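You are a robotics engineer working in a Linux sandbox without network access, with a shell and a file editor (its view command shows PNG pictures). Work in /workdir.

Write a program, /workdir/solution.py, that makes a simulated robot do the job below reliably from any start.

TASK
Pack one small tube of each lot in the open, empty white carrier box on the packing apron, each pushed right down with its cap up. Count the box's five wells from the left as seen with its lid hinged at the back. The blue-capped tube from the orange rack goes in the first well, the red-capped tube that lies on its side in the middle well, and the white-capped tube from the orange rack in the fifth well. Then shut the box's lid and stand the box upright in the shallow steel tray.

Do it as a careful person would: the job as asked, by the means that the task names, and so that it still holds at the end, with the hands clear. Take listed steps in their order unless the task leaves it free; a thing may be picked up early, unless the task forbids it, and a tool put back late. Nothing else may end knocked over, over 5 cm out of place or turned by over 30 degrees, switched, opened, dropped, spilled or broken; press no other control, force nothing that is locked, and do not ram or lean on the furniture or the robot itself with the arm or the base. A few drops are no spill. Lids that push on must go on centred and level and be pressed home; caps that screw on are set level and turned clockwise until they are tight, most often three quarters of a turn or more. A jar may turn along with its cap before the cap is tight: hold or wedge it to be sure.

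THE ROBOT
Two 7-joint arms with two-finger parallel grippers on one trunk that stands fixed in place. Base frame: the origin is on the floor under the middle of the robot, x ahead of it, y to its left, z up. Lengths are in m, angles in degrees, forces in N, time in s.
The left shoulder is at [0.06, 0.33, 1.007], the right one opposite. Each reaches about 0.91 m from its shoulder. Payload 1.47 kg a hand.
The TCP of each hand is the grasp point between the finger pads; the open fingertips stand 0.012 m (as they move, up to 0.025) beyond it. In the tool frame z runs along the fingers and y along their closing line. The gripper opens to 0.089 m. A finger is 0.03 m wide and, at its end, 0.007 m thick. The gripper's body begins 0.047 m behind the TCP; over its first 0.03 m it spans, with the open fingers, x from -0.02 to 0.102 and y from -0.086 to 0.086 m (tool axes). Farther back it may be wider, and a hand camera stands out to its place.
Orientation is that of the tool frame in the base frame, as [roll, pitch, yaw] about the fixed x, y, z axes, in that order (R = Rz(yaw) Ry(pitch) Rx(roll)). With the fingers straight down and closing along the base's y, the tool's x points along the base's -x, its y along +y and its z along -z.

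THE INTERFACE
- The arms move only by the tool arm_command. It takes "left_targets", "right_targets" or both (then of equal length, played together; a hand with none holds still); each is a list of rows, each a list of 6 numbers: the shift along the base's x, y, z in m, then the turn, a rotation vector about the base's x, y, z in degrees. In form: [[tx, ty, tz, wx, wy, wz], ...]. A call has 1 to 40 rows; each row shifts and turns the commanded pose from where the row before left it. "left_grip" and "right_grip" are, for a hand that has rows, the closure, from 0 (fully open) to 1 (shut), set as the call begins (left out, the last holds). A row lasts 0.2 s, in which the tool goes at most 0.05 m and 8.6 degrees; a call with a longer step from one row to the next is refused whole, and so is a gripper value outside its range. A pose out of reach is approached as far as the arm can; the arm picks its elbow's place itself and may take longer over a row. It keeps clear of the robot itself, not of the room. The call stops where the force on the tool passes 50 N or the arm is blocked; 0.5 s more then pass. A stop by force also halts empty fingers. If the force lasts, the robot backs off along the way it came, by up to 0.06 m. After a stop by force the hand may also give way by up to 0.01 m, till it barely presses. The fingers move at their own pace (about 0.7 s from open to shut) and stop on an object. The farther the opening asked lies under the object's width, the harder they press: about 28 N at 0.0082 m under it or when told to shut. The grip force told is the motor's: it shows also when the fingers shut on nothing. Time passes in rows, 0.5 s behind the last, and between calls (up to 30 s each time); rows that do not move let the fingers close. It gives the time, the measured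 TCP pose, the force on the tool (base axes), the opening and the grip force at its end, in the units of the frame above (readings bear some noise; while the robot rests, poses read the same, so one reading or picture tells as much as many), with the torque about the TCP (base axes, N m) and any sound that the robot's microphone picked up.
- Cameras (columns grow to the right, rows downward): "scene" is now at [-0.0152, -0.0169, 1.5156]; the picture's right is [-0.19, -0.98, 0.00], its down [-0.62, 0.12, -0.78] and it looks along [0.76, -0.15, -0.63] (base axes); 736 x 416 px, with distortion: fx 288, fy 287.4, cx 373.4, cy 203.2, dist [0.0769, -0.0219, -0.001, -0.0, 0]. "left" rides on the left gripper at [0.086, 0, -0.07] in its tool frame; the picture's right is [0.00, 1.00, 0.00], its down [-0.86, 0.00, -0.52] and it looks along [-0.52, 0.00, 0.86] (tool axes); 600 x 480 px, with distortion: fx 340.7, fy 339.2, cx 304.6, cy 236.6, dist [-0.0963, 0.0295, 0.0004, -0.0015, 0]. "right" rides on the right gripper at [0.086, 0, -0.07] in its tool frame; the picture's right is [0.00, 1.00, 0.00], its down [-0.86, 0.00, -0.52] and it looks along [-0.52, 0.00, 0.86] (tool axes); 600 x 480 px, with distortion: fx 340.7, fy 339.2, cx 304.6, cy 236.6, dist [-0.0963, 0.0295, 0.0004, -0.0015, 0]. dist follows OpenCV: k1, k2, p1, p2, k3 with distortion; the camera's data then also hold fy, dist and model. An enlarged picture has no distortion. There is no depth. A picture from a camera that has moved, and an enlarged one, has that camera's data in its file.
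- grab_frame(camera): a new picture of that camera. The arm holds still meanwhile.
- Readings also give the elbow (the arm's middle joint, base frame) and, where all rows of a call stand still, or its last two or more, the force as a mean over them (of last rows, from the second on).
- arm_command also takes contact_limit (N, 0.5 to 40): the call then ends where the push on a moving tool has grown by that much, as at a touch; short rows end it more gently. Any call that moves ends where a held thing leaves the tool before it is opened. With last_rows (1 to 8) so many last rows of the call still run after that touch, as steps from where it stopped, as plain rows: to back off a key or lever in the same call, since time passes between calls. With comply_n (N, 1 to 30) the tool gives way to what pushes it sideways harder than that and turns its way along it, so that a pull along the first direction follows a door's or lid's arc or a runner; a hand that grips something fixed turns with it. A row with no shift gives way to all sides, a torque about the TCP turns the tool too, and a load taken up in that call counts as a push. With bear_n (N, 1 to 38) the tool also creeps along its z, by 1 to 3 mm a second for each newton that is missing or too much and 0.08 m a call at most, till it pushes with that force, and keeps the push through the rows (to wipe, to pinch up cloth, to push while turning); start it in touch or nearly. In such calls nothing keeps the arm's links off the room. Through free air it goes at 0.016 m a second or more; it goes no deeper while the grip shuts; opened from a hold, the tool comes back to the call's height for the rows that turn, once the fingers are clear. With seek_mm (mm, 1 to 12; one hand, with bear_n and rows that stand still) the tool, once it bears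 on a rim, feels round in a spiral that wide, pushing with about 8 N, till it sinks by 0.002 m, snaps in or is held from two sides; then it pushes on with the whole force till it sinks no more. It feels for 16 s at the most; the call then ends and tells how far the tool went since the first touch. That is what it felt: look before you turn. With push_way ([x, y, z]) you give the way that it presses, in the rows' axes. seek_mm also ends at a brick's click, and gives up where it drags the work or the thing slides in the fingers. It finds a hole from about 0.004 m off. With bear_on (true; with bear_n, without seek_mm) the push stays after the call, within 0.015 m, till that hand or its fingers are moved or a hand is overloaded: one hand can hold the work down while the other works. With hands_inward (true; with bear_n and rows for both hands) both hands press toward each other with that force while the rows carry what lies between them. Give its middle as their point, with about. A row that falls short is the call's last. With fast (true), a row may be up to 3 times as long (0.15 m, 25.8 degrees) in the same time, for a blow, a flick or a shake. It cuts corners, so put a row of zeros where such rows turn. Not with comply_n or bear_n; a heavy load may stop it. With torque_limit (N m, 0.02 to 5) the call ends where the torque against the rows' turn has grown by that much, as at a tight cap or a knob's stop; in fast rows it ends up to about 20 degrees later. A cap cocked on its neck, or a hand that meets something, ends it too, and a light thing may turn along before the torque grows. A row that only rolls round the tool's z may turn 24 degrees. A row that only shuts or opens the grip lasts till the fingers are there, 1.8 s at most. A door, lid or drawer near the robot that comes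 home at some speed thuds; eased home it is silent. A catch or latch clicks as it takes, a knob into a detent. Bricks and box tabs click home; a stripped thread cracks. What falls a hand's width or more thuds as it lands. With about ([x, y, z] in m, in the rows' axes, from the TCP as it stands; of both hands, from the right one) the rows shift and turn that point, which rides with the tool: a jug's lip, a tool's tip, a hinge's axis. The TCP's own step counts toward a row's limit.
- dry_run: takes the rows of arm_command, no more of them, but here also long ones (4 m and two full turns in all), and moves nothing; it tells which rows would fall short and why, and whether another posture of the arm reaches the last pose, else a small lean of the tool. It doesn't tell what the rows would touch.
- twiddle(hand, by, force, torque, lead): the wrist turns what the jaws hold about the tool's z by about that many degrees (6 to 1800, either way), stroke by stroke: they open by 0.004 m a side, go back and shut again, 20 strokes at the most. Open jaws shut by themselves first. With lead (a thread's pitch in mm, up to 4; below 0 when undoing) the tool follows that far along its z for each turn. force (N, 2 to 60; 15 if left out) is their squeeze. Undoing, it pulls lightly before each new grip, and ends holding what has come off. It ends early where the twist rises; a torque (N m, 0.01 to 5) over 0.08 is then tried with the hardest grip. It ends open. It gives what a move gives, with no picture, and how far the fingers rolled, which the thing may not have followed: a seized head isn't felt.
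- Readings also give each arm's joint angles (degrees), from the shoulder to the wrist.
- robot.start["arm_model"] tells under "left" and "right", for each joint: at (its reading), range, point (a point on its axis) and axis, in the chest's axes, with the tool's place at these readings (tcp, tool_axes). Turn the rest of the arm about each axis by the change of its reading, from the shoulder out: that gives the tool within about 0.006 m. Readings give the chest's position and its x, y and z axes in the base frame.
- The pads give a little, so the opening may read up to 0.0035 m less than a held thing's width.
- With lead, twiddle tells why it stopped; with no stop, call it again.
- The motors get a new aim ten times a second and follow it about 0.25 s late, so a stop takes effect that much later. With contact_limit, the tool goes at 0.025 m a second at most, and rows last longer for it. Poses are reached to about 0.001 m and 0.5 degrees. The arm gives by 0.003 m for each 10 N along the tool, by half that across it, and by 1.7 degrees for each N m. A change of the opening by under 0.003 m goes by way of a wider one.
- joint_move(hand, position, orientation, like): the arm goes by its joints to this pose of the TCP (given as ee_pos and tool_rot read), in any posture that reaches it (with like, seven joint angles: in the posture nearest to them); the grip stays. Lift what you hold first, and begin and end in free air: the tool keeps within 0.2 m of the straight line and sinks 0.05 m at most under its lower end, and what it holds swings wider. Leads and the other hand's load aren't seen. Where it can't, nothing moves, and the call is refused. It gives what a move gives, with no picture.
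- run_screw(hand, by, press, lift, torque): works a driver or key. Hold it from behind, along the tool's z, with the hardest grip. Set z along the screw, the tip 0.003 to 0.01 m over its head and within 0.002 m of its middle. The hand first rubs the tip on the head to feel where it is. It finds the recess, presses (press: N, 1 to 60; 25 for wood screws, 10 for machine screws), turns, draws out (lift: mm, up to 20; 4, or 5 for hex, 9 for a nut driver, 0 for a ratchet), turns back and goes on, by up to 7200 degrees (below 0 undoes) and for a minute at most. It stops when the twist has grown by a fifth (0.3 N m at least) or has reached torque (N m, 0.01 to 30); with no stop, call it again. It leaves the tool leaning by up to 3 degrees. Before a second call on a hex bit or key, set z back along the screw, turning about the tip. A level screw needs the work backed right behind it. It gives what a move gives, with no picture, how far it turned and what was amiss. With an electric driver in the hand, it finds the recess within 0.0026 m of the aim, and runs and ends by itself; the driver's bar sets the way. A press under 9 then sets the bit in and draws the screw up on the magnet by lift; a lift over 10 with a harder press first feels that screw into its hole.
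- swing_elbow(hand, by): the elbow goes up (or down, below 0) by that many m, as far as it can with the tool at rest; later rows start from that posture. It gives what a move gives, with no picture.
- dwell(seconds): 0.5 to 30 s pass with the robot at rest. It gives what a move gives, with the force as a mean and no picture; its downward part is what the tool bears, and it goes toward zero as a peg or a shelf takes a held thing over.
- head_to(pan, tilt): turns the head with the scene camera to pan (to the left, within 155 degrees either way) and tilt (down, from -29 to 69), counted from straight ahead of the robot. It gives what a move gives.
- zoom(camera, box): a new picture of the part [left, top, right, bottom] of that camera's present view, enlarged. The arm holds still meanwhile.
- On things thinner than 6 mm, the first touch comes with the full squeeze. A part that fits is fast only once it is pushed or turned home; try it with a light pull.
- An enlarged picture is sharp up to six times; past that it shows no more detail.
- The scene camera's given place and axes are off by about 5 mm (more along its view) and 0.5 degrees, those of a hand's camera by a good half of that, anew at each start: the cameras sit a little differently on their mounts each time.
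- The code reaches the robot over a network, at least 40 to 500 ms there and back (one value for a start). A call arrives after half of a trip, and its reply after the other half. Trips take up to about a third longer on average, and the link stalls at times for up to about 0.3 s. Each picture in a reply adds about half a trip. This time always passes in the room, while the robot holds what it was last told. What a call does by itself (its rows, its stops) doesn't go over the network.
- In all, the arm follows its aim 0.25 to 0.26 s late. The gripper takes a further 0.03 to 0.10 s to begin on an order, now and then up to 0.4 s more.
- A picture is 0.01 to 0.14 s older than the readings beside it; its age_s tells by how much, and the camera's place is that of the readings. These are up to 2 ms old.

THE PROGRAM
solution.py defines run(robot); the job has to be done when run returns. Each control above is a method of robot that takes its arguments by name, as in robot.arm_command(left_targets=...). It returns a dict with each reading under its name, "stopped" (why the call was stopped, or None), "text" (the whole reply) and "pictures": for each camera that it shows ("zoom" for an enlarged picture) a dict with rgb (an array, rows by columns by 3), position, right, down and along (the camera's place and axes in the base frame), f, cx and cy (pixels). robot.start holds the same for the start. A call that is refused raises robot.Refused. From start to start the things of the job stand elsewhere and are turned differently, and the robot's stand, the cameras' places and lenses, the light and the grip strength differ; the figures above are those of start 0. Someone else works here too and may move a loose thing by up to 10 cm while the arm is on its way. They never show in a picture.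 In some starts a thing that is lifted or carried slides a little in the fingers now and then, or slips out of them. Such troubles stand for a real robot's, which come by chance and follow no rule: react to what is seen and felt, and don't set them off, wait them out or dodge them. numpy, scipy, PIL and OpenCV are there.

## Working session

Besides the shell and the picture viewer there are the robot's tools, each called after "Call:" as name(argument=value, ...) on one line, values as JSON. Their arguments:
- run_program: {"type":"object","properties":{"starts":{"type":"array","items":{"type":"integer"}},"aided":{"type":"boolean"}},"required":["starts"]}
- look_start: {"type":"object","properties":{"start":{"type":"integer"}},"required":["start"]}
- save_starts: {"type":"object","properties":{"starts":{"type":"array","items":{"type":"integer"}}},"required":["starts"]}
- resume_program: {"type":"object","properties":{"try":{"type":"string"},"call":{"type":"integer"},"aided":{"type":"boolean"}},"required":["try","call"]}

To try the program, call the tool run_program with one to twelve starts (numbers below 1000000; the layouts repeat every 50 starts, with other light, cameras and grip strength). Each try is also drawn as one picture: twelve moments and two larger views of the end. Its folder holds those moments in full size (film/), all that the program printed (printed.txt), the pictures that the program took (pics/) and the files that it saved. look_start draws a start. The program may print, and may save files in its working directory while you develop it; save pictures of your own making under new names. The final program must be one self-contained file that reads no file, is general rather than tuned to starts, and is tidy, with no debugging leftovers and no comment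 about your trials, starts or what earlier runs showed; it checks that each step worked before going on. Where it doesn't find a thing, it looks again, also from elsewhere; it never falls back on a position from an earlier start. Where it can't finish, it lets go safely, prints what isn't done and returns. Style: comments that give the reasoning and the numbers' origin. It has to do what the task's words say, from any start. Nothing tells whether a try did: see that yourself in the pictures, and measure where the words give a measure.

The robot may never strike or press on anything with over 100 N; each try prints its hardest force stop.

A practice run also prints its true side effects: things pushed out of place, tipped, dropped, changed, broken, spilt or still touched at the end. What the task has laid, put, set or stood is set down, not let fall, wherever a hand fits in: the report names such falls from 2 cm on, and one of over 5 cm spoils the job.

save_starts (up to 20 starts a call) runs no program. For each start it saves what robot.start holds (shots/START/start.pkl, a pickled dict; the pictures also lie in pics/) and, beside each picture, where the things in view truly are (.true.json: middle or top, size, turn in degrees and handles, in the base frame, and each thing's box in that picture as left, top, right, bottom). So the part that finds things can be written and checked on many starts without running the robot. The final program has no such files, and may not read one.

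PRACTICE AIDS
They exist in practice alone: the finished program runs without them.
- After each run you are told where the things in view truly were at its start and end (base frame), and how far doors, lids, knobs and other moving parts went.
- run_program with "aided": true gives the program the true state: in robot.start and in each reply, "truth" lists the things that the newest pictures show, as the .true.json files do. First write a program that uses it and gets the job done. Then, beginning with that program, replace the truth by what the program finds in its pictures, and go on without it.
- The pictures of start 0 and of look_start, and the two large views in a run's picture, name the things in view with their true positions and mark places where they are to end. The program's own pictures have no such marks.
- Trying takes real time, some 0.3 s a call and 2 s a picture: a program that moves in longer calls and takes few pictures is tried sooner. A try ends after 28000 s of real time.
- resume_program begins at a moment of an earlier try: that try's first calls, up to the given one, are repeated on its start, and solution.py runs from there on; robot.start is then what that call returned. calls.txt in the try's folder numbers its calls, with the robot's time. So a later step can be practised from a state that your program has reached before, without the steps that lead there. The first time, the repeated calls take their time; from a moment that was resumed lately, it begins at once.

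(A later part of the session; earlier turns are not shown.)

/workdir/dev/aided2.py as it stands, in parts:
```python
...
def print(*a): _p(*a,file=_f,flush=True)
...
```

```bash
cd /workdir; ls; ls dev; ls -d */ | head; cat src/a_motion.py
```

```text
__pycache__
dev
p
pics
runs
say.txt
shots
solution.py
src
start0
summ.py
aided1.py
aided2.py
around.py
base.py
build.sh
calls.py
collect.py
data.py
drops.py
edit.py
evc.py
evh.py
evl.py
evs.py
evt.py
evw.py
evw2.py
ex1.py
ex10.py
ex2.py
ex3.py
ex4.py
ex5.py
ex6.py
ex7.py
ex8.py
ex9.py
final_v1.py
final_v2.py
force.py
grasp_cover.py
hook.py
inject.py
kin.py
lab.py
land.py
lidpush.py
m.sh
mock.py
mont.py
resume.py
s2.sh
say.sh
slips.py
tints.py
tri.py
tubes.py
verify.py
why.py
why2.py
__pycache__/
dev/
p/
pics/
runs/
shots/
src/
start0/
"""Pack three tubes into the carrier box, shut its lid and stand it in the steel tray.

The two hand cameras find things by fitting their outlines to the edges in the pictures. The box
is first turned so that its lid leans away from the robot, in the reach of both hands. One hand
then brings each tube while the other watches its lower end and afterwards presses it down. Each
step is checked by sight or touch. If a check fails, the hands put down what they hold, look over
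the whole apron again and go on from what they see.

Lengths are in m and angles in degrees, in the base frame unless a comment says otherwise.
"""
import copy
from collections import namedtuple
from contextlib import contextmanager
from functools import lru_cache
from itertools import islice

import cv2
import numpy as np
from scipy.optimize import least_squares
from scipy.sparse import coo_matrix
from scipy.sparse.csgraph import dijkstra
from scipy.spatial.transform import Rotation

# The well for each cap colour, in the order in which the task names them.
WELLS = {"blue": 1, "red": 3, "white": 5}

UP = np.array([0.0, 0.0, 1.0])
BENCH = 0.82  # the table's nominal height; the cameras measure the true one

# From the robot's description: the gripper's opening, the hand camera's place and view in the
# tool frame, and the shoulders.
OPEN = 0.089
TCP = np.zeros(3)
CAMERA = np.array([0.0863, 0.0, -0.07])
SIGHT = np.array([-0.5168, 0.0, 0.856])
CAMERA_AXES = np.column_stack([[0, 1, 0], np.cross(SIGHT, [0, 1, 0]), SIGHT])
SHOULDER = {"left": np.array([0.06, 0.33, 1.007]), "right": np.array([0.06, -0.33, 1.007])}

# A joint that is this far from its limits leaves room for the small moves of a step.
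EASY = 28


class Trouble(Exception):
    """A step did not work out; the job has to be taken up again from a fresh look."""


# ------------------------------------------------------------------------------------ geometry

def wrap(angle):
    return (angle + 180.0) % 360.0 - 180.0


def heading(yaw):
    return np.array([np.cos(np.radians(yaw)), np.sin(np.radians(yaw)), 0.0])


def bearing(v):
    return np.degrees(np.arctan2(v[..., 1], v[..., 0]))


def turned(yaw):
    return np.column_stack([heading(yaw), heading(yaw + 90), UP])


def unit(v):
    return v / np.linalg.norm(v, axis=-1, keepdims=True)


def lattice(*ranges, step):
    """Points that fill the (low, high) ranges, ends included, at most step apart."""
    ticks = [np.linspace(a, b, int(np.ceil(abs(b - a) / step)) + 1) for a, b in ranges]
    return np.stack(np.meshgrid(*ticks, indexing="ij"), -1).reshape(-1, len(ranges))


def tool_axes(yaw, lean, roll=180.0):
    return Rotation.from_euler("xyz", [roll, -lean, yaw], degrees=True).as_matrix()


def tip_corner(width):
    """The corner of the fingertips that is lowest when the hand leans, in the tool frame.

    The 0.03 m wide fingers swing on links, so their tips stand 0.012 m beyond the TCP when open
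    and up to 0.025 m on the way; a link of 0.055 m gives both figures.
    """
    return np.array([-0.015, 0.0, np.sqrt(0.055 ** 2 - (width / 2 - 0.009) ** 2) - 0.030])


def hand_parts(width):
    """Points that fill the hand's convex parts, in the tool frame (from the robot's description)."""
    half, tip = width / 2, tip_corner(width)[2]
    parts = [((-0.014, 0.014), (half, half + 0.007), (tip - 0.006, tip - 0.001)),  # fingertip
             ((-0.015, 0.015), (half, half + 0.0125), (-0.02, tip - 0.006)),       # finger
             ((-0.02, 0.02), (half, half + 0.03), (-0.047, -0.02)),                # its links
             ((-0.02, 0.02), (0.0, half + 0.042), (-0.077, -0.047)),               # body
             ((0.02, 0.102), (0.0, 0.035), (-0.077, -0.047)),                      # camera
             ((-0.038, 0.1), (0.0, 0.06), (-0.17, -0.09)),                         # flange
             ((-0.045, 0.045), (0.0, 0.045), (-0.29, -0.17))]                      # wrist
    return [lattice(*part, step=0.022) * [1, side, 1] for part in parts for side in (1, -1)]


@lru_cache(maxsize=32)
def hand_shape(width):
    return np.vstack(hand_parts(width))


class Pose:
    """A pose of the tool with a level closing line, which puts a point of the tool frame at a place.

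    The fingers point down at lean 0; with more lean they point ever more along the heading yaw.
    """

    def __init__(self, at, yaw, lean, point=TCP):
        self.yaw, self.lean = float(yaw), float(lean)
        self.axes = tool_axes(yaw, lean)
        self.tcp = np.asarray(at, float) - self.axes @ np.asarray(point, float)

    def moved(self, by):
        return Pose(self.tcp + by, self.yaw, self.lean)

    def place(self, point):
        return self.tcp + np.asarray(point) @ self.axes.T


def viewpoint(target, yaw, lean, distance):
    """The pose from which the hand camera looks at target; it looks straight down at lean 31."""
    return Pose(target, yaw, lean, CAMERA + SIGHT * distance)


class Grasp(namedtuple("Grasp", "pose width thickness way", defaults=[UP])):
    """Where the tool takes a thing, how wide the fingers come, how thick it is, and the way back out."""

    def off(self, back, up=0.0):
        return self.pose.moved(self.way * back + UP * up)

    def shape(self):
        """The room that the hand needs as it closes in."""
        return np.vstack([self.off(back).place(hand_shape(self.width)) for back in (0.0, 0.03)])


class Block:
    """An upright cuboid, given by the middle of its underside."""

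    def __init__(self, foot, yaw, size):
        self.foot, self.axes, self.size = foot, turned(yaw), np.array(size)

    def shape(self):
        ranges = zip(self.size * [-0.5, -0.5, 0], self.size * [0.5, 0.5, 1])
        return self.foot + lattice(*ranges, step=0.02) @ self.axes.T

    def gap(self, points):
        outside = np.abs((points - self.foot) @ self.axes) - self.size * [0.5, 0.5, 1.0]
        return np.linalg.norm(np.maximum(outside, 0), axis=-1)


def clearance(points, blocks):
    """The least distance between a cloud of points (or each of many clouds) and the blocks."""
    return np.min([block.gap(points).min(-1, initial=1.0) for block in blocks], axis=0, initial=1.0)


# ------------------------------------------------------------------------------------ the arms

class Link:
    """Passes calls to the robot and keeps the newest readings."""

    def __init__(self, robot):
        self.robot, self.reply, self.at_rest = robot, robot.start, True

    def call(self, control, **arguments):
        try:
            reply = getattr(self.robot, control)(**arguments)
        except self.robot.Refused as refusal:
            raise Trouble(f"{control} was refused: {refusal}") from None
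        if "left_ee_pos" in reply:
            self.reply, self.at_rest = reply, control == "dwell"
        return reply


class Arm:
    """An arm's joints, by the robot's own model.

    The robot follows rows with the least motion of its joints. Doing the same here foretells them
    to a degree or two, and so shows whether rows would wind the arm up against a limit.
    """

    def __init__(self, model, chest):
        self.at, self.range = np.array(model["at"]), np.array(model["range"])
        self.points, self.hinges = np.add(model["point"], chest), unit(np.array(model["axis"]))
        self.tcp, self.axes = np.add(model["tcp"], chest), np.transpose(model["tool_axes"])
        # The elbow is to stay about as high as the shoulder or higher, and is straight at 25.
        self.range[1], self.range[3, 0] = (-105, 105), 25

    def forward(self, joints):
        """The tool's place and axes, and the Jacobian, in which a radian of turn counts as 0.3 m."""
        turn, shift, points, hinges = np.eye(3), np.zeros(3), [], []
        turns = Rotation.from_rotvec(self.hinges * (joints - self.at)[:, None], degrees=True).as_matrix()
        for point, hinge, own in zip(self.points, self.hinges, turns):
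            points.append(turn @ point + shift)
            hinges.append(turn @ hinge)
            turn, shift = turn @ own, shift + turn @ (point - own @ point)
        tcp = turn @ self.tcp + shift
        return tcp, turn @ self.axes, np.hstack([np.cross(hinges, tcp - points), np.multiply(hinges, 0.3)]).T

    def follow(self, joints, tcp, axes):
        """The joints that damped least squares lead to from these, or None if the tool falls short."""
        for _ in range(25):
            at, now, jacobian = self.forward(joints)
            miss = np.r_[tcp - at, 0.3 * Rotation.from_matrix(axes @ now.T).as_rotvec()]
            if np.linalg.norm(miss) < 0.001:
                return joints
            change = np.degrees(jacobian.T @ np.linalg.solve(jacobian @ jacobian.T + 1e-4 * np.eye(6), miss))
            joints = joints + change / max(1, np.abs(change).max() / 15)
        return None

    def ease(self, joints, way):
        """How many degrees the joints have to spare along a way, counted up to EASY.

        A joint that whirls round by 60 in one row is passing a singularity, and has none.
        """
        least = EASY
        for tcp, axes in way:
            before, joints = joints, self.follow(joints, tcp, axes)
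            if joints is None:
                return -np.inf
            spare = joints - self.range[:, 0], self.range[:, 1] - joints, 60 - np.abs(joints - before)
            least = min(least, np.min(spare))
        return least


class Hand:
    """One arm with its gripper and camera."""

    def __init__(self, link, name):
        self.link, self.name = link, name
        self.arm = Arm(link.reply["arm_model"][name], link.reply["chest position"])
        self.side = 1 if name == "left" else -1
        self.lens = link.reply["pictures"][name]
        # How the camera truly sits on its mount: a shift and a rotation vector in its own axes.
        self.mount, self.calibrated = np.zeros(6), False
        self.offsets = []   # the camera's told place less the one that the TCP's reading gives
        self.steel = None   # the apron's colour in this camera, which serves as its white balance
        self.holds = None   # the opening at which the fingers took hold of something

    def reading(self, key):
        return self.link.reply[f"{self.name}_{key}"]

    @property
    def tcp(self):
        return np.array(self.reading("ee_pos"), float)

    @property
    def axes(self):
        return Rotation.from_euler("xyz", self.reading("tool_rot"), degrees=True).as_matrix()

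    @property
    def pose(self):
        _, pitch, yaw = self.reading("tool_rot")
        return Pose(self.tcp, yaw, -pitch)

    @property
    def opening(self):
        return self.reading("opening")

    def place(self, point):
        return self.tcp + np.asarray(point) @ self.axes.T

    def radial(self, at):
        """The bearing of a place from this arm's shoulder."""
        return bearing(at - SHOULDER[self.name])

    def twist(self, pose):
        """The heading relative to the arm: about the last joint's angle, which ends at 175."""
        return wrap(pose.yaw - self.radial(pose.tcp))

    def swing(self, start, end):
        """The turn between two poses, taken the way round that does not cross that joint's end."""
        return self.twist(end) - self.twist(start) + wrap(self.radial(end.tcp) - self.radial(start.tcp))

    def slack(self, tcp, axes):
        """How much reach is left at a pose.

        By the arm's model the wrist's centre lies 0.247 m behind the TCP and 0.076 m off the
        tool's axis, and can be up to 0.648 m from the shoulder.
        """
        arm = tcp - 0.247 * axes[:, 2] - SHOULDER[self.name]
        along = arm @ axes[:, 2]
        across = np.linalg.norm(arm - along[..., None] * axes[:, 2], axis=-1) - 0.076
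        return 0.648 - np.hypot(along, across)

    def reaches(self, *poses):
        # The margins are twice the arm model's error, and a sixth of a right angle.
        return all(self.slack(p.tcp, p.axes) > 0.012 and abs(self.twist(p)) < 162 for p in poses)

    def send(self, rows, width=None, touch=None):
        """Play rows; tells whether they ended at a touch of that many N."""
        for k in range(0, len(rows), 40):
            call = {f"{self.name}_targets": np.array(rows[k:k + 40], float).tolist()}
            if width is not None:
                call[f"{self.name}_grip"] = float(np.clip(1 - width / OPEN, 0, 1))
            if touch is not None:
                call["contact_limit"] = touch
            stop = self.link.call("arm_command", **call)["stopped"] or ""
            # The pads give by 0.0035 m at most, so fingers that close farther are empty.
            if self.holds is not None and ("left the tool" in stop or self.opening < self.holds - 0.0045):
                self.holds = None
                raise Trouble(f"the {self.name} hand lost what it held")
            if stop and (touch is None or "as was asked" not in stop):
                raise Trouble(f"the {self.name} arm was stopped: {stop}")
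            if stop:
                return True
        return False

    def grip(self, thickness, squeeze):
        self.send([np.zeros(6)], max(0.0, thickness - squeeze))
        if not thickness - 0.004 < self.opening < thickness + 0.002:
            raise Trouble(f"the {self.name} fingers stopped at {self.opening:.4f} m, not {thickness} m")
        self.holds = self.opening

    def release(self, width):
        self.holds = None
        self.send([np.zeros(6)], width)

    def shift(self, by, step=0.01, touch=None):
        n = max(1, int(np.ceil(np.linalg.norm(by) / step)))
        return self.send([np.r_[by, 0, 0, 0] / n] * n, touch=touch)

    def way(self, start, poses, step=0.035, turn=8.0, point=TCP, roll=0.0):
        """The tool's place and axes for each row, with a point of it going in straight lines.

        A row goes at most step and turn, within the interface's 0.05 m and 8.6 degrees.
        """
        for end in poses:
            swing, tilt, a, b = self.swing(start, end), end.lean - start.lean, start.place(point), end.place(point)
            length, angle = np.linalg.norm(b - a), np.hypot(swing, tilt) + abs(roll)
            sweep = length + np.radians(angle) * np.linalg.norm(point)
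            n = max(1, int(np.ceil(max(length / step, angle / turn, sweep / 0.04))))
            for s in np.arange(1, n + 1) / n:
                axes = tool_axes(start.yaw + s * swing, start.lean + s * tilt, 180 + (1 - s) * roll)
                tcp = a + s * (b - a) - axes @ point
                if s < 1:
                    # Half way through a turn the wrist may be out of reach; bend the way inward.
                    tcp = tcp + heading(self.radial(tcp)) * min(0.0, self.slack(tcp, axes) - 0.008)
                yield tcp, axes
            start, roll = end, 0.0

    def go(self, *poses, width=None, touch=None, **manner):
        """Move through the poses; tells whether it ended at a touch."""
        roll = wrap(self.reading("tool_rot")[0] - 180)
        way = [(self.tcp, self.axes), *self.way(self.pose, poses, roll=roll, **manner)]
        rows = [np.r_[b - a, Rotation.from_matrix(new @ old.T).as_rotvec(degrees=True)]
                for (a, old), (b, new) in zip(way, way[1:])]
        touched = self.send(rows, width, touch)
        if not touched and np.linalg.norm(self.tcp - poses[-1].tcp) > 0.015:
            raise Trouble(f"the {self.name} hand did not get where it was sent")
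        return touched

    def settle(self, pose, point=TCP):
        """Bring a point of the tool to its place as exactly as the arm can (about 0.001 m)."""
        for _ in range(4):
            miss = pose.place(point) - self.place(point)
            turn = Rotation.from_matrix(pose.axes @ self.axes.T).as_rotvec()
            if np.linalg.norm(turn) < np.radians(0.8):
                turn = np.zeros(3)
                if np.linalg.norm(miss) < 0.0008:
                    return
            # The arm is still closing in on its last aim, so the whole miss would overshoot.
            self.send([0.7 * np.r_[miss - np.cross(turn, self.axes @ point), np.degrees(turn)]])

    def ease(self, *poses, **manner):
        return self.arm.ease(np.array(self.reading("joint angles")), self.way(self.pose, poses, **manner))

    def posture(self, pose, *then):
        """The most ease with which rows can go on from a pose, and the joints at the pose that give it.

        The postures tried have the elbow on top or swung to either side, and the wrist bent either way.
        """
        way, best = [(pose.tcp, pose.axes), *self.way(pose, then)], (-np.inf, None)
        for swung, wrist in ((0, 0), (60, 0), (-60, 0), (0, 90), (0, -90), (60, -90), (-60, 90)):
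            guess = np.array([-self.side * self.radial(pose.tcp) - 0.7 * swung, 30, swung, 110,
                              wrist - 0.5 * swung, 40, self.side * self.twist(pose) - wrist])
            joints = self.arm.follow(guess, *way[0])
            if joints is not None and best[0] < EASY:
                best = max(best, (self.arm.ease(joints, way), joints), key=lambda option: option[0])
        return best

    def swing_to(self, pose, *then):
        """Go by the joints to a pose, in a posture that suits the poses after it."""
        _, joints = self.posture(pose, *then)
        like = {} if joints is None else {"like": joints.tolist()}
        try:
            self.link.call("joint_move", hand=self.name, position=pose.tcp.tolist(),
                           orientation=[180.0, -pose.lean, float(wrap(pose.yaw))], **like)
        except Trouble:
            self.go(pose)  # where it finds no way by the joints, the straight one may still do

    def over(self, pose):
        """A place for changing the posture near a pose: a move by the joints may sink by 0.05 m."""
        return pose.moved(UP * 0.08 - heading(self.radial(pose.tcp)) * 0.04)

    def fly(self, *poses, then=(), width=OPEN):
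        """Move the empty hand through free air, so that it can go on through the poses that come then."""
        ease, over = self.ease(*poses, *then), self.over(poses[0])
        if ease < EASY - 8 and self.posture(over, *poses, *then)[0] > ease + 5:
            self.shift(UP * max(0.0, over.tcp[2] - self.tcp[2]), 0.03)
            self.swing_to(over, *poses, *then)
        self.go(*poses, width=width)

    def park(self):
        """Go up and to this hand's own side, out of the other's way and view."""
        rest = Pose([0.50, self.side * 0.46, BENCH + 0.23], 0, 35)
        if np.linalg.norm(self.tcp - rest.tcp) > 0.01:
            # A move by the joints may sink by 0.05, and the open lid is 0.075 high.
            if self.tcp[2] < BENCH + 0.17:
                self.shift(UP * (BENCH + 0.17 - self.tcp[2]), 0.03)
            self.swing_to(rest)


def route(hand, start, goal, load, levels, blocks, table, edge):
    """Poses that carry a load (points in the tool frame) to the goal, as low as the way allows.

    What slips from a low carry falls only a little and stays on the apron. This is a shortest
    path over cells of place, level (the load's height over the table) and stage of the turn.
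    """
    point, cell = load.mean(0), 0.018
    a, b = start.place(point), goal.place(point)
    swing, tilt = hand.swing(start, goal), goal.lean - start.lean
    stages = np.linspace(0, 1, int(np.hypot(swing, tilt) / 13) + 2)
    turns = [(start.yaw + s * swing, start.lean + s * tilt) for s in stages]
    # There is room for a detour to the sides and the front, but little toward the machine.
    low, high = np.minimum(a, b) - 0.16, np.maximum(a, b) + [0.06, 0.16, 0]
    xs, ys = (a[k] + cell * np.arange(int((low[k] - a[k]) / cell), int((high[k] - a[k]) / cell) + 1) for k in (0, 1))
    places = np.full((len(turns), len(levels), len(xs), len(ys), 3), table)
    places[..., 0], places[..., 1] = xs[:, None], ys

    # A cell's toll grows with its height, its nearness to things and to the table's edge, and
    # over things, into which the load could fall. A toll of 1000 bars the cell.
    above = clearance(places[0, 0, :, :, None], blocks) < 0.01
    shape = np.vstack([load, hand_shape(hand.opening)])
    toll = np.zeros(places.shape[:-1])
    for i, (yaw, lean) in enumerate(turns):
        axes = tool_axes(yaw, lean)
        offsets = (shape - point) @ axes.T
        for j, level in enumerate(levels):
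            at = places[i, j]
            at[..., 2] += max(level - offsets[:len(load), 2].min(), 0.008 - offsets[:, 2].min())
            gap = clearance(at[:, :, None] + offsets[at[0, 0, 2] + offsets[:, 2] < table + 0.1], blocks)
            tcp = at - axes @ point
            strained = (hand.slack(tcp, axes) < 0.012) | (np.abs(wrap(yaw - hand.radial(tcp))) > 166)
            toll[i, j] = (1 + 4 * j + 6 * np.clip(1 - gap / 0.02, 0, 1) + 5 * above
                          + 20 * np.clip(1 - (at[..., 0] - edge) / 0.14, 0, None) ** 2
                          + 1000 * (strained | (gap < 0.005)))

    index = np.arange(toll.size).reshape(toll.shape)
    moves = [(i, 0, k, m) for i in (0, 1) for k in (-1, 0, 1) for m in (-1, 0, 1) if i or k or m]
    links = []
    for move in moves + [(0, 1, 0, 0), (0, -1, 0, 0)]:
        here = tuple(slice(max(0, -d), n - max(0, d)) for d, n in zip(move, toll.shape))
        there = tuple(slice(max(0, d), n - max(0, -d)) for d, n in zip(move, toll.shape))
        cost = (toll[here] + toll[there]) * np.linalg.norm(move)
        links.append([cost.ravel(), index[here].ravel(), index[there].ravel()])
    cost, tail, head = (np.concatenate(column) for column in zip(*links))
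    graph = coo_matrix((cost, (tail, head)), (toll.size, toll.size)).tocsr()
    first, last = (index[i].ravel()[np.linalg.norm(places[i] - p, axis=-1).argmin()] for i, p in ((0, a), (-1, b)))
    _, before = dijkstra(graph, indices=first, return_predecessors=True)
    way = [last]
    while way[-1] != first:
        way.append(before[way[-1]])
    if (toll.ravel()[way[1:-1]] > 1000).any():
        raise Trouble("there is no clear way to carry it")
    nodes = [np.unravel_index(node, toll.shape) for node in reversed(way[1:])]
    return [Pose(places[node], *turns[node[0]], point) for node in nodes] + [goal]
```

```bash
cd /workdir; cat src/e_job.py
```

```text
# ------------------------------------------------------------------------------------ the job

class Job:
    """The steps of the job. Forces of 2 to 4 N stand for a touch: the readings' noise is about 1 N."""

    def __init__(self, robot):
        link = Link(robot)
        self.left, self.right = self.hands = Hand(link, "left"), Hand(link, "right")
        self.scene = Scene(link, self.hands)
        self.loose = set(WELLS)  # the tubes that are known to be outside the box
        self.packed = set()      # those that were seen in their wells and felt to be right down
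        self.lid_tried = False
        self.barred = []         # poses of grasps that went wrong, so that others are tried
        self.margin = 0.004      # the room that the fingers leave to other things
        self.load = None         # the thing last taken, and the tool's place, axes and pose just then

    @property
    def box(self):
        return self.scene.things["box"]

    def other(self, hand):
        return self.right if hand is self.left else self.left

    # ---- handling

    def fits(self, hand, grasp, thing, *but):
        """Whether a hand can come down to a grasp, clear of other things and of the machine."""
        wrist = grasp.pose.place([0, 0, -0.25])
        return (hand.reaches(grasp.pose, grasp.off(0.04, 0.06))
                and not any(np.linalg.norm(wrist - pose.place([0, 0, -0.25])) < 0.03 for pose in self.barred)
                and (wrist[0] < self.scene.edge + 0.25 or wrist[2] > self.scene.table + 0.2)
                and clearance(grasp.shape(), self.scene.obstacles(thing, *but)) > self.margin)

    @contextmanager
    def trying(self, grasp):
        """What goes wrong in here, from looking to gripping, would go wrong again from the same pose."""
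        try:
            yield
        except Trouble:
            self.barred.append(grasp.pose)
            raise

    def take(self, hand, thing, grasp):
        """Close in on a grasp, and grip."""
        lying = isinstance(thing, LyingTube)
        before, pose = (grasp.off(back, 0.005 * lying) for back in (thing.DIVE, 0.0))
        met = hand.go(grasp.off(0.04), before, step=0.015, touch=4)
        if not met:
            hand.settle(before)
        if met or hand.go(pose, step=0.005, touch=4):
            raise Trouble(f"the {hand.name} hand met something on its way to a grasp")
        if lying:
            # The fingertips must reach under the tube's middle: feel for the table, and stay just
            # over it with what they grow in length as they shut.
            hand.shift(-UP * 0.008, 0.001, touch=2)
            hand.shift(UP * 0.0012 + hand.axes @ (tip_corner(grasp.width) - tip_corner(grasp.thickness)))
        hand.grip(grasp.thickness, thing.SQUEEZE)
        self.load = thing, hand.tcp, hand.axes, grasp._replace(pose=hand.pose)

    def in_hand(self, points):
        """Points of the load as it stood when it was taken, in the tool frame."""
        _, tcp, axes, _ = self.load
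        return (points - tcp) @ axes

    def carry(self, hand, goal, levels):
        thing, scene = self.load[0], self.scene
        shape, blocks = self.in_hand(thing.shape()), scene.blocks(thing.name) + [scene.fixtures()]
        # First straight up, to the lowest level at which the load is clear of everything.
        for level in levels:
            lift = UP * (scene.table + level - hand.place(shape)[:, 2].min())
            if lift[2] > 0.004 and clearance(hand.place(shape) + lift, blocks) > 0.005:
                break
        start, manner = hand.pose.moved(lift), {"point": shape.mean(0), "step": 0.02, "turn": 7}
        way = route(hand, start, goal, shape, levels, blocks, scene.table, scene.edge)
        # The arm gets round a limit that it overruns only a little, by swinging its elbow.
        if hand.ease(start, *way, **manner) < -10:
            self.barred.append(hand.pose)
            raise Trouble(f"the {hand.name} arm cannot carry it there from this grasp")
        hand.shift(lift)
        hand.go(*way, **manner)

    def set_down(self, hand, grasp):
        """Lower the load till it touches, a little farther if it has slid up, and let go."""
        if not hand.go(grasp.off(0, -0.005), step=0.002, touch=2.5):
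            hand.shift(-UP * 0.01, 0.002, touch=2.5)
        hand.release(grasp.width)
        hand.go(grasp.off(0.04), grasp.off(0.04, 0.06), step=0.02)

    def spots(self, near):
        """Places on the middle of the apron, back from the edge and short of the machine, nearest first."""
        spots = self.scene.apron(0.07, 0.22, 0.01, (-0.25, 0.2))
        return spots[np.argsort(np.linalg.norm(spots[:, :2] - near[:2], axis=1))]

    def is_free(self, thing, margin):
        return clearance(thing.shape(), self.scene.blocks(thing.name)) > margin

    def in_tray(self, thing):
        return self.scene.things["tray"].contains(thing.shape()).all()

    def move(self, name, goals):
        """Move a thing to the best of the goals, (cost, thing there), that one grasp can bring it to.

        The costs are in degrees, to which come those of the hand's twist and lean. A lean over 30
        counts far more, as it brings the wrist near to flipping over.
        """
        thing, options = self.scene.things[name], []
        goals = [(cost, goal) for cost, goal in goals if self.in_tray(goal) or self.is_free(goal, 0.008)]
        ends = [goal.grasps() for _, goal in goals]
        for hand in self.hands:
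            for k, grasp in enumerate(thing.grasps()):
                if hand.calibrated and self.fits(hand, grasp, thing):
                    for (cost, goal), there in zip(goals, ends):
                        if self.fits(hand, there[k], goal):
                            twist = max(abs(hand.twist(grasp.pose)), abs(hand.twist(there[k].pose)))
                            lean = abs(grasp.pose.lean) + 6 * max(0, grasp.pose.lean - 30)
                            options.append((cost + lean + 0.1 * twist, hand, k, goal))
        for _, hand, k, goal in sorted(options, key=lambda option: option[0])[:100]:
            grasp, end = thing.grasps()[k], goal.grasps()[k]
            hover = grasp.off(0.04, 0.06)  # high enough to see over the lid
            then = grasp.pose, end.pose, end.off(0.04, 0.06)
            if hand.posture(hand.over(hover), hover, *then)[0] > 10:
                break
        else:
            self.margin = 0.0015  # next time as little as the cameras' error allows
            raise Trouble(f"the {name}{' tube' * (name in WELLS)} cannot be grasped where it is")
        self.other(hand).park()
        hand.fly(hover, then=then, width=grasp.width)
        with self.trying(grasp):
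            thing = self.scene.confirm(name, hand, reach=0.012)
            self.take(hand, thing, thing.grasps()[k])
        self.carry(hand, end.off(0, thing.LEVELS[1 if self.in_tray(goal) else 0]), thing.LEVELS)
        if self.in_tray(goal):
            self.scene.confirm("tray", hand)
        self.set_down(hand, end)
        self.scene.things[name] = goal
        self.scene.confirm(name, hand, reach=0.012)
        hand.park()

    # ---- making ready

    def cap_grasp(self, tube, *but):
        """The first hand and grasp (by its number) that can take a tube as it is needed for packing."""
        for hand in (self.right, self.left):
            for k, grasp in enumerate(tube.cap_grasps(hand)):
                if self.fits(hand, grasp, tube, *but):
                    return hand, k
        return None

    def suits(self, box, margin):
        """Whether both hands can work on the box there: lid at the back, with room around it."""
        if abs(wrap(box.yaw + 90)) > 8 or not self.is_free(box, 0.018 + margin):
            return False
        # The farthest reaches are those over the end wells: from the front with a tube, and from
        # the side to press it. The right hand also has to look at the box from all round.
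        box = box.at(box.foot + [margin, 0, 0], box.yaw)
        return self.right.reaches(*box.views(self.right)) and all(
            hand.reaches(Pose(box.well(name, 0.13), box.yaw + 90 - turn * hand.side, 33))
            for hand in self.hands for name in ("blue", "white") for turn in (0, 90))

    def working_place(self):
        """The box as it should stand; as it does, unless there is a clearly better place.

        A tube that slips can skitter some 0.1, so the best place is 0.17 from the table's edge,
        which is as far from the machine's fixtures, and in the middle of both reaches. The box
        must leave room to take each loose tube from above. If it is in the way of the grasp by
        the cap, that tube has to be laid elsewhere first, which is worth 0.04.
        """
        above, by_cap = [], []
        for tube in (self.scene.things[name] for name in self.loose):
            way = self.cap_grasp(tube, "box")
            if way:
                (by_cap if isinstance(tube, LyingTube) else above).append(tube.cap_grasps(way[0])[way[1]])
            if isinstance(tube, LyingTube):
                above += [grasp for grasp in tube.grasps()
                          if any(self.fits(hand, grasp, tube, "box") for hand in self.hands)][:1]
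        above, by_cap = (np.vstack([np.empty((0, 3)), *map(Grasp.shape, grasps)]) for grasps in (above, by_cap))

        def distance(foot):
            depth = foot[..., 0] - self.scene.edge
            return np.abs(depth - 0.17) + 2 * np.maximum(0, 0.13 - depth) + 0.1 * np.abs(foot[..., 1])

        def cost(box, margin):
            if clearance(above, box.blocks()) < 0.006 + margin or not self.suits(box, margin):
                return np.inf
            return distance(box.foot) + 0.04 * (clearance(by_cap, box.blocks()) < 0.008 + margin)

        best, least = self.box, cost(self.box, 0.0) - 0.025
        spots = self.spots(self.box.foot)
        for spot in spots[np.argsort(distance(spots))]:
            if distance(spot) < least:
                # The margin allows for the box's sliding in the fingers.
                there = cost(self.box.at(spot, -90), 0.007)
                if there < least:
                    best, least = self.box.at(spot, -90), there
        if least == np.inf:
            raise Trouble("there is no room to work on the box")
        return best

    def half_way(self, name):
        """A free place near both shoulders, where a thing can be taken anew in any direction."""
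        spots = self.spots(np.array([0.55, 0.04]))
        return spots[np.argmax(clearance(spots[:, None], self.scene.blocks(name)) > 0.065)]

    def stage(self):
        """Bring the box to its working place, in two goes if one grasp cannot turn it that far."""
        for _ in range(4):
            place = self.working_place()
            if place is self.box:
                return
            spot = self.half_way("box")
            self.move("box", [(0, place)] + [(90 + abs(short), place.at(spot, place.yaw + short))
                                            for short in range(-180, 180, 15)])
        raise Trouble("the box could not be brought to its working place")

    def lay_ready(self, name):
        """Lay a tube where it can be taken by its cap: across the apron, with room around it."""
        tube = self.scene.things[name]
        if not isinstance(tube, LyingTube):
            raise Trouble(f"the {name} tube cannot be grasped where it is")

        def ready(goal):
            # It must still be within grasp if it comes down 0.01 off its place.
            misses = lattice((-0.01, 0.01), (-0.01, 0.01), (0, 0), step=0.02)
            landings = (goal.at(goal.foot + miss, goal.yaw) for miss in misses)
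            return self.is_free(goal, 0.035) and all(map(self.cap_grasp, landings))

        # If one grasp cannot turn it that far, it takes two goes.
        spot, near = self.half_way(name), np.array([self.scene.edge + 0.16, tube.foot[1]])
        goals = [(300, tube.at(spot, yaw)) for yaw in range(-180, 180, 30)]
        for yaw in (-90, 90):
            places = filter(ready, (tube.at(spot, yaw) for spot in self.spots(near)[::3]))
            goals += [(200 * np.linalg.norm(goal.foot[:2] - near), goal) for goal in islice(places, 15)]
        self.move(name, goals)

    # ---- packing

    def pick(self, name):
        """Take a tube by its cap; gives the hand that holds it."""
        for _ in range(2):
            if not self.cap_grasp(self.scene.things[name]):
                self.lay_ready(name)
        tube = self.scene.things[name]
        way = self.cap_grasp(tube)
        if not way:
            raise Trouble(f"the {name} tube cannot be taken by its cap")
        hand, k = way
        grasp, lean = tube.cap_grasps(hand)[k], tube.UPRIGHT
        packing = Pose(self.box.well(name, 0.1), self.box.yaw + np.copysign(90, lean), lean)
        hand.fly(viewpoint(tube.crown, grasp.pose.yaw, 36, 0.22), then=(grasp.pose, packing))
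        with self.trying(grasp):
            # A look from above, and a last one from just over the grasp.
            for reach, height in ((0.012, 0.04), (0.006, None)):
                tube = self.scene.confirm(name, hand, reach=reach)
                grasps = tube.cap_grasps(hand)
                if not grasps:
                    raise Trouble(f"the {name} tube has turned out of reach")
                if height:
                    hand.go(grasps[k].off(height), width=tube.WIDTH)
            self.take(hand, tube, grasps[k])
        return hand

    def sight_bottom(self, hand, bottom):
        """Measure with both cameras where the held tube's lower end is, in the tool frame."""
        expected = hand.place(bottom)
        pictures = [self.scene.look(one, expected, 0.06) for one in (self.other(hand), hand)]
        for picture in pictures:
            picture.clear[:] = 1  # it is seen between the fingers, closer to them than their mask's margin
        sights = [(picture, arc(TCP, -UP, 0.005, picture.eye - expected)) for picture in pictures]
        # The tube can slide and swing between the pads, but hardly along their closing line.
        places = expected + lattice((-0.008, 0.008), (-0.003, 0.003), (-0.008, 0.008), step=0.001) @ hand.axes.T
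        pose, share = fit(sights, search(sights, places, 0, 0, 0.001)[0][0], (0.003, 0.003, 0.003, 0))
        if share < 0.55:
            raise Trouble("the tube does not hang from the fingers as it should")
        return (pose[:3] - hand.tcp) @ hand.axes

    def insert(self, hand):
        """Lower the held tube into its well as far as the fingers can follow, and let it slide down."""
        tube, watcher = self.load[0], self.other(hand)
        top, bottom = self.in_hand(tube.ends)

        def over(height, aside=TCP):
            """The pose with the tube upright, its bottom so high in its well, and the hand in front."""
            lean = np.degrees(np.arctan2((top - bottom)[0], (bottom - top)[2]))
            lean = np.copysign(np.clip(abs(lean), 26, 35), lean)
            at = self.box.well(tube.name, height) + self.box.axes @ aside
            return Pose(at, self.box.yaw + np.copysign(90, lean), lean, bottom)

        # The tube comes from in front of its own well, so that it cannot slip into another.
        gate = [0, -0.032, 0]
        self.carry(hand, over(tube.LEVELS[0], gate), tube.LEVELS)
        # The other hand looks along the row of wells, across the holding hand's own view.
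        view = viewpoint(self.box.well(tube.name, 0.065), self.box.yaw + 90 - 90 * watcher.side, 76, 0.25)
        watcher.fly(view.moved(UP * 0.05 - heading(view.yaw) * 0.05), view)
        hand.go(over(0.061, gate), step=0.012, point=bottom)
        for aside in np.array([[0, 0, 0], [0, 0, 0], [1, 0, 0], [-1, 0, 0], [0, 1, 0], [0, -1, 0]]) * 0.0009:
            self.scene.confirm("box", watcher, hand, reach=0.006)
            self.loose.discard(tube.name)  # should it slip from here on, its well is the first place to look
            hand.go(over(0.060), step=0.012, point=bottom)
            bottom = self.sight_bottom(hand, bottom)
            hand.settle(over(0.056, aside), bottom)
            # The wells proper begin at the dividers, 0.035 high; steer the bottom down to there.
            for height in (0.049, 0.043, 0.039, 0.036):
                hand.shift((over(height, aside).place(bottom) - hand.place(bottom)) * [0.8, 0.8, 1])
            # Go on down till the fingertips' slanting edge is 0.001 over the front wall's rim.
            near, far = self.box.local(hand.place(np.array([[-0.015, 0, 0.025], [0.015, 0, 0.025]])))
            room = near[2] + (far[2] - near[2]) * (-0.011 - near[1]) / (far[1] - near[1]) - 0.052
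            if room < 0.006:
                raise Trouble("the tube has slid too far up between the fingers")
            if not hand.shift(-UP * min(room, 0.02), 0.002, touch=3):
                break
            # It stands on a divider. Draw it out and measure again, then feel round a little.
            hand.go(over(0.061), over(0.061, gate), step=0.012, point=bottom)
        else:
            raise Trouble(f"the {tube.name} tube does not enter its well")
        hand.release(0.021)
        del self.scene.things[tube.name]
        hand.shift(UP * 0.02 - self.box.axes[:, 1] * 0.01)
        hand.shift(UP * 0.04 - self.box.axes[:, 1] * 0.04, 0.02)
        hand.park()

    def press(self, hand, name):
        """See that a tube is in its well, and push it right down with a corner of the shut fingers."""
        yaw = self.box.yaw + 90 - 90 * hand.side
        hand.fly(viewpoint(self.box.crown, yaw, 35, 0.17), then=(Pose(self.box.well(name, 0.07), yaw, 35),))
        box = self.scene.confirm("box", hand)
        # It may be on the well's floor, 0.002 high, or still about where the fingers let it go.
        caps = (StandingTube(box.well(name, height), 0, name) for height in (0.002, 0.009, 0.016))
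        if not any(self.scene.recognise([hand], cap, 0.003, 0)[1] > STILL for cap in caps):
            self.loose.add(name)
            raise Trouble(f"the {name} tube is not seen in its well")
        # Right down, the cap's top is 0.049 high. Pressing a little forward of its middle spares the lid.
        home = Pose(box.well(name, 0.049) - box.axes[:, 1] * 0.002, yaw, 35, tip_corner(0.0))
        hand.go(home.moved(UP * 0.035), width=0.0)
        hand.settle(home.moved(UP * 0.035))
        if not hand.go(home.moved(UP * 0.005), step=0.005, touch=4):
            hand.settle(home.moved(UP * 0.005))
        for force in (3, 8):
            hand.shift(UP * (home.tcp[2] - 0.004 - hand.tcp[2]), 0.001, touch=force)
            proud = hand.tcp[2] - home.tcp[2]
            if proud < 0.0012:  # as near as the arm can tell
                break
        hand.shift(UP * 0.05)
        hand.park()
        if proud < -0.002:
            self.loose.add(name)
            raise Trouble(f"the {name} tube is not felt in its well")
        if proud >= 0.0012:
            raise Trouble(f"the {name} tube does not go right down")
        self.packed.add(name)

    def shut_lid(self):
        """The left hand steadies the light box by its end, and a right finger folds the lid over."""
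        holder, pusher, along = self.left, self.right, self.box.axes[:, 0]
        hold = self.box.side_grasp(-1)
        holder.fly(hold.off(0.05, 0.03), then=(hold.pose,), width=hold.width)
        box = self.scene.confirm("box", holder)
        self.take(holder, box, box.side_grasp(-1))

        width = 0.05  # so wide that the front finger stays clear of the box

        def finger(back, height):
            """The pose with the rear finger's tip so far behind the wells and so high."""
            return Pose(box.place([0.013, back - width / 2, height]), box.yaw + 180, 45, tip_corner(width))

        # The finger goes down behind the lid, draws it forward and presses its front edge home.
        pusher.fly(finger(0.034, 0.11).moved(along * 0.06), finger(0.034, 0.10), width=width)
        pusher.go(finger(0.034, 0.057), step=0.01)
        pusher.settle(finger(0.034, 0.057))
        self.lid_tried = True
        # The last aim lies well under the shut lid, as the arm gives and follows late.
        for back, height in ((0.010, 0.059), (-0.003, 0.058), (-0.008, 0.054), (-0.008, 0.046)):
            touched = pusher.go(finger(back, height), step=0.002, touch=4)
        # The shut lid is 0.052 high; 0.002 more would be 5 degrees ajar.
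        home = touched and box.local(pusher.place(tip_corner(width)))[2] < 0.054
        pusher.shift(UP * 0.03)
        pusher.shift(along * 0.06 + UP * 0.02, 0.02)
        holder.release(hold.width)
        holder.go(hold.off(0.05), hold.off(0.08, 0.02), step=0.015)
        for hand in self.hands:
            hand.park()
        if not home:
            raise Trouble("the lid was not felt to come home")
        self.scene.things["box"] = ShutBox(box.foot, box.yaw, "box")

    def stand_in_tray(self):
        """Move the shut box till it is seen to stand wholly on the tray's floor."""
        hand = self.right
        for _ in range(4):
            tray = self.scene.things["tray"]
            hand.fly(viewpoint(tray.foot, hand.radial(tray.foot), 35, 0.27))
            tray = self.scene.confirm("tray", hand, reach=0.015)
            if self.in_tray(self.box) and self.in_tray(self.scene.confirm("box", hand)):
                hand.park()
                return
            # Lengthwise it has the most room. If no hand reaches both box and tray, it takes two goes.
            goals = [(0, self.box.at(tray.foot + UP * tray.FLOOR, tray.yaw + turn)) for turn in (0, 180)]
            self.move("box", goals + [(90, self.box.at(self.half_way("box"), yaw)) for yaw in (-90, 90)])
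        raise Trouble("the box does not stand wholly in the tray")

    def work(self):
        """Do what is left of the job, going by a fresh look."""
        self.scene.survey([ShutBox, Box] if self.lid_tried else [Box], self.loose)
        if isinstance(self.box, Box):
            nearer, farther = self.scene.by_reach(self.box)
            for hand in (nearer, farther):
                if hand is nearer or not hand.calibrated:
                    self.other(hand).park()
                    self.scene.study_box(hand)
                    self.stage()
            for hand in self.hands:
                hand.park()
            for name in WELLS:
                presser = self.left
                if name in self.loose:
                    self.stage()
                    hand = self.pick(name)
                    self.insert(hand)
                    presser = self.other(hand)
                if name not in self.packed:
                    self.press(presser, name)
            self.shut_lid()
        self.left.park()
        self.stand_in_tray()

    # ---- after trouble

    def put_down(self, hand):
        """Set the load down as it stood or lay: where it was taken, or on the nearest free place."""
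        thing, tcp, _, grasp = self.load
        if np.linalg.norm(hand.tcp - tcp) < 0.003:
            return  # it has not been lifted
        for spot in np.vstack([np.r_[thing.foot[:2], self.scene.table], self.spots(thing.foot)]):
            there, end = thing.at(spot, thing.yaw), grasp._replace(pose=grasp.pose.moved(spot - thing.foot))
            if self.is_free(there, 0.02) and self.fits(hand, end, there):
                # Things may no longer be where they were seen, so it goes over all and comes down by touch.
                self.carry(hand, end.off(0, thing.LEVELS[-1]), thing.LEVELS[-1:])
                self.set_down(hand, end)
                return
        raise Trouble("there is no free place to put it down")

    def lower(self, hand):
        """Lower the load where it is till it bears on something."""
        hand.shift(-UP * 0.12, 0.003, touch=2.5)

    def withdraw(self, hand):
        """Let go and leave along the fingers, which is clear of whatever is between them."""
        hand.release(min(OPEN, hand.opening + 0.012))
        if hand.tcp[2] < self.scene.table + 0.12:
            hand.shift(-hand.axes[:, 2] * 0.05)
        hand.park()

    def clear_up(self):
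        """Get both hands empty and out of the way, the one that is already empty first."""
        for hand in sorted(self.hands, key=lambda hand: hand.holds is not None):
            if hand.holds is not None and isinstance(self.load[0], Tube):
                self.loose.add(self.load[0].name)
            for step in (self.put_down, self.lower):
                if hand.holds is None or attempt(step, hand):
                    break
            # The stop for a lost load can come as late as in the next call.
            any(attempt(self.withdraw, hand) for _ in range(3))

    def undone(self):
        steps = [f"the {name}-capped tube is not packed" for name in WELLS if name not in self.packed]
        if not isinstance(self.scene.things.get("box"), ShutBox):
            steps.append("the lid is not known to be shut")
        return steps + ["the box is not known to stand in the tray"]


def attempt(step, *arguments):
    """Run a step and tell whether it went through. No fault may keep the hands from letting go."""
    try:
        step(*arguments)
    except Exception as trouble:
        print(f"Trouble: {trouble}")
        return False
    return True


def run(robot):
    job = Job(robot)
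    for _ in range(12):
        if attempt(job.work):
            print("Done: the three tubes are packed, and the shut box stands in the tray.")
            return
        job.clear_up()
    print("Not done: " + "; ".join(job.undone()) + ".")
```

```bash
cd /workdir; ls runs | tail -8; sed -n 55,70p runs/036_start37/calls.txt; cat > solution.py <<'EOF'
def run(robot):
    print(robot.start.get("stopped"))
    print(robot.start.get("text"))
EOF
```

```text
035_start21
035_start32
036_start35
036_start36
036_start37
036_start38
036_start39
037_start37
55 74.0 s arm_command
56 81.6 s arm_command
57 83.0 s arm_command
58 84.0 s arm_command
59 85.9 s arm_command
60 87.0 s dwell
61 87.2 s zoom
62 88.3 s arm_command
63 90.2 s joint_move
64 91.2 s arm_command
65 93.3 s joint_move
66 95.8 s arm_command
67 97.0 s dwell
68 97.3 s zoom
69 100.9 s arm_command
70 102.1 s dwell
```

Call:
resume_program(try="036_start37", call=63)

```text
start 37: the program ran to its end; ended at 90 s after 0 calls; force stops 1, the hardest at 50 N; side effects: none; picture: runs/038_start37/film.png
truly, at the start (base frame, m): small tube middle [0.707, -0.236, 0.846], turned -90.0 degrees; first well of the carrier box in dial pocket 4 top [0.616, 0.091, 0.822], turned 175.0 degrees; racked small tube middle [0.707, -0.158, 0.846], turned -90.0 degrees; last well of the carrier box in dial pocket 4 top [0.556, 0.097, 0.822], turned 175.0 degrees; red-capped old-lot tube middle [0.603, -0.047, 0.826], turned 0.0 degrees; middle well of the carrier box in dial pocket 4 top [0.586, 0.094, 0.822], turned 175.0 degrees; box lid middle [0.584, 0.077, 0.883], turned to 120.0 degrees (shut 0.0, open 115.0); carrier box middle [0.586, 0.094, 0.845], turned 175.0 degrees; steel tray middle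 [0.493, -0.077, 0.828], turned 109.0 degrees; print button middle [0.713, -0.615, 0.9], slid to -0.0 (shut 0.0, open 0.004); label printer cord middle [0.746, -0.722, 0.831]; label printer middle [0.751, -0.585, 0.857], turned -90.0 degrees; reject bin middle [0.665, -0.91, 0.855], turned -94.0 degrees; printer lid middle [0.791, -0.585, 0.902], turned to -0.0 degrees (shut 0.0, open 105.0); label printer plug middle [0.802, -0.777, 0.872], turned -90.0 degrees; check button middle [0.745, 0.349, 0.895], slid to -0.0 (shut 0.0, open 0.004)
truly, at the end (base frame, m): small tube middle [0.707, -0.236, 0.846], turned -90.0 degrees; first well of the carrier box in dial pocket 4 top [0.56, -0.181, 0.822], turned -90.0 degrees; racked small tube middle [0.707, -0.158, 0.846], turned -90.0 degrees; last well of the carrier box in dial pocket 4 top [0.56, -0.241, 0.822], turned -90.0 degrees; red-capped old-lot tube middle [0.603, -0.047, 0.826], turned 0.0 degrees; middle well of the carrier box in dial pocket 4 top [0.56, -0.211, 0.822], turned -90.0 degrees; box lid middle [0.577, -0.211, 0.883], turned to 120.2 degrees (shut 0.0, open 115.0); carrier box middle [0.56, -0.211, 0.845], turned -90.0 degrees; steel tray middle [0.493, -0.077, 0.828], turned 109.0 degrees; check button middle [0.745, 0.349, 0.895], slid to -0.0 (shut 0.0, open 0.004); hex key middle [0.9, 0.11, 0.822], turned -100.0 degrees; index button middle [0.745, 0.413, 0.895], slid to -0.0 (shut 0.0, open 0.004); feeder switch middle [0.836, 0.413, 0.901], turned to 0.0 degrees (shut 0.0, open 90.0); print button middle [0.713, -0.615, 0.9], slid to -0.0 (shut 0.0, open 0.004); box lid middle [0.913, -0.05, 0.871], turned to -0.0 degrees (shut 0.0, open 115.0); carrier box middle [0.915, -0.05, 0.845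], turned -95.0 degrees
truly, parts that move: box lid turns from 0 (shut) to 115 (open) degrees: 120 at the start, 120 to 120.2 on the way, 120.2 at the end; print button slides from 0 (shut) to 4 (open) mm: -0 at the start, -0 to -0 on the way, -0 at the end; printer lid turns from 0 (shut) to 105 (open) degrees: -0 at the start, -0 to -0 on the way, -0 at the end; check button slides from 0 (shut) to 4 (open) mm: -0 at the start, -0 to -0 on the way, -0 at the end; index button slides from 0 (shut) to 4 (open) mm: -0 at the start, -0 to -0 on the way, -0 at the end; top drawer slides from 0 (shut) to 340 (open) mm: 0 at the start, 0 to 0 on the way, 0 at the end; box lid turns from 0 (shut) to 115 (open) degrees: 120.2 at the start, 120.2 to 120.2 on the way, 120.2 at the end; box lid turns from 0 (shut) to 115 (open) degrees: -0 at the start, -0 to -0 on the way, -0 at the end
stopped (left hand): the force on the tool passed its limit at 50 N (the readings are from after the stop); the commanded pose is now the measured one
time_s: 90.2
left_ee_pos: [0.6953, 0.1726, 0.9844]
left_tool_rot: [175.5, -13.4, 5.2]
left_contact_force: [0.6, -3.4, -0.2]
left_torque: [0.3, 0.06, -0.31]
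left_opening: 0.0889
left_grip_force: 0.1
left_joint angles: [46.3, 31.7, -43.2, 83.8, 25.6, 59.4, 4.1]
left_elbow: [0.2137, 0.2182, 1.2352]
right_ee_pos: [0.5003, -0.4604, 1.05]
right_tool_rot: [-179.9, -35.0, 0.1]
right_contact_force: [0.6, 0.7, -0.7]
right_torque: [-0.02, 0.01, -0.04]
right_opening: 0.0888
right_grip_force: 0.1
right_joint angles: [-20.3, -25.8, 0.6, 141.3, 21.6, 33.0, -34.6]
right_elbow: [-0.0136, -0.3025, 1.2938]
chest position: [-0.0001, 0.0001, 1.0071]
chest axes: [[1.0, 0.0002, 0.0], [-0.0002, 1.0, -0.0001], [0.0, 0.0001, 1.0]]
head pan, tilt: [-19.0, 52.8]
stops so far: 1, the hardest at 50 N
stopped (left hand): the force on the tool passed its limit at 50 N (the readings are from after the stop); the commanded pose is now the measured one
```

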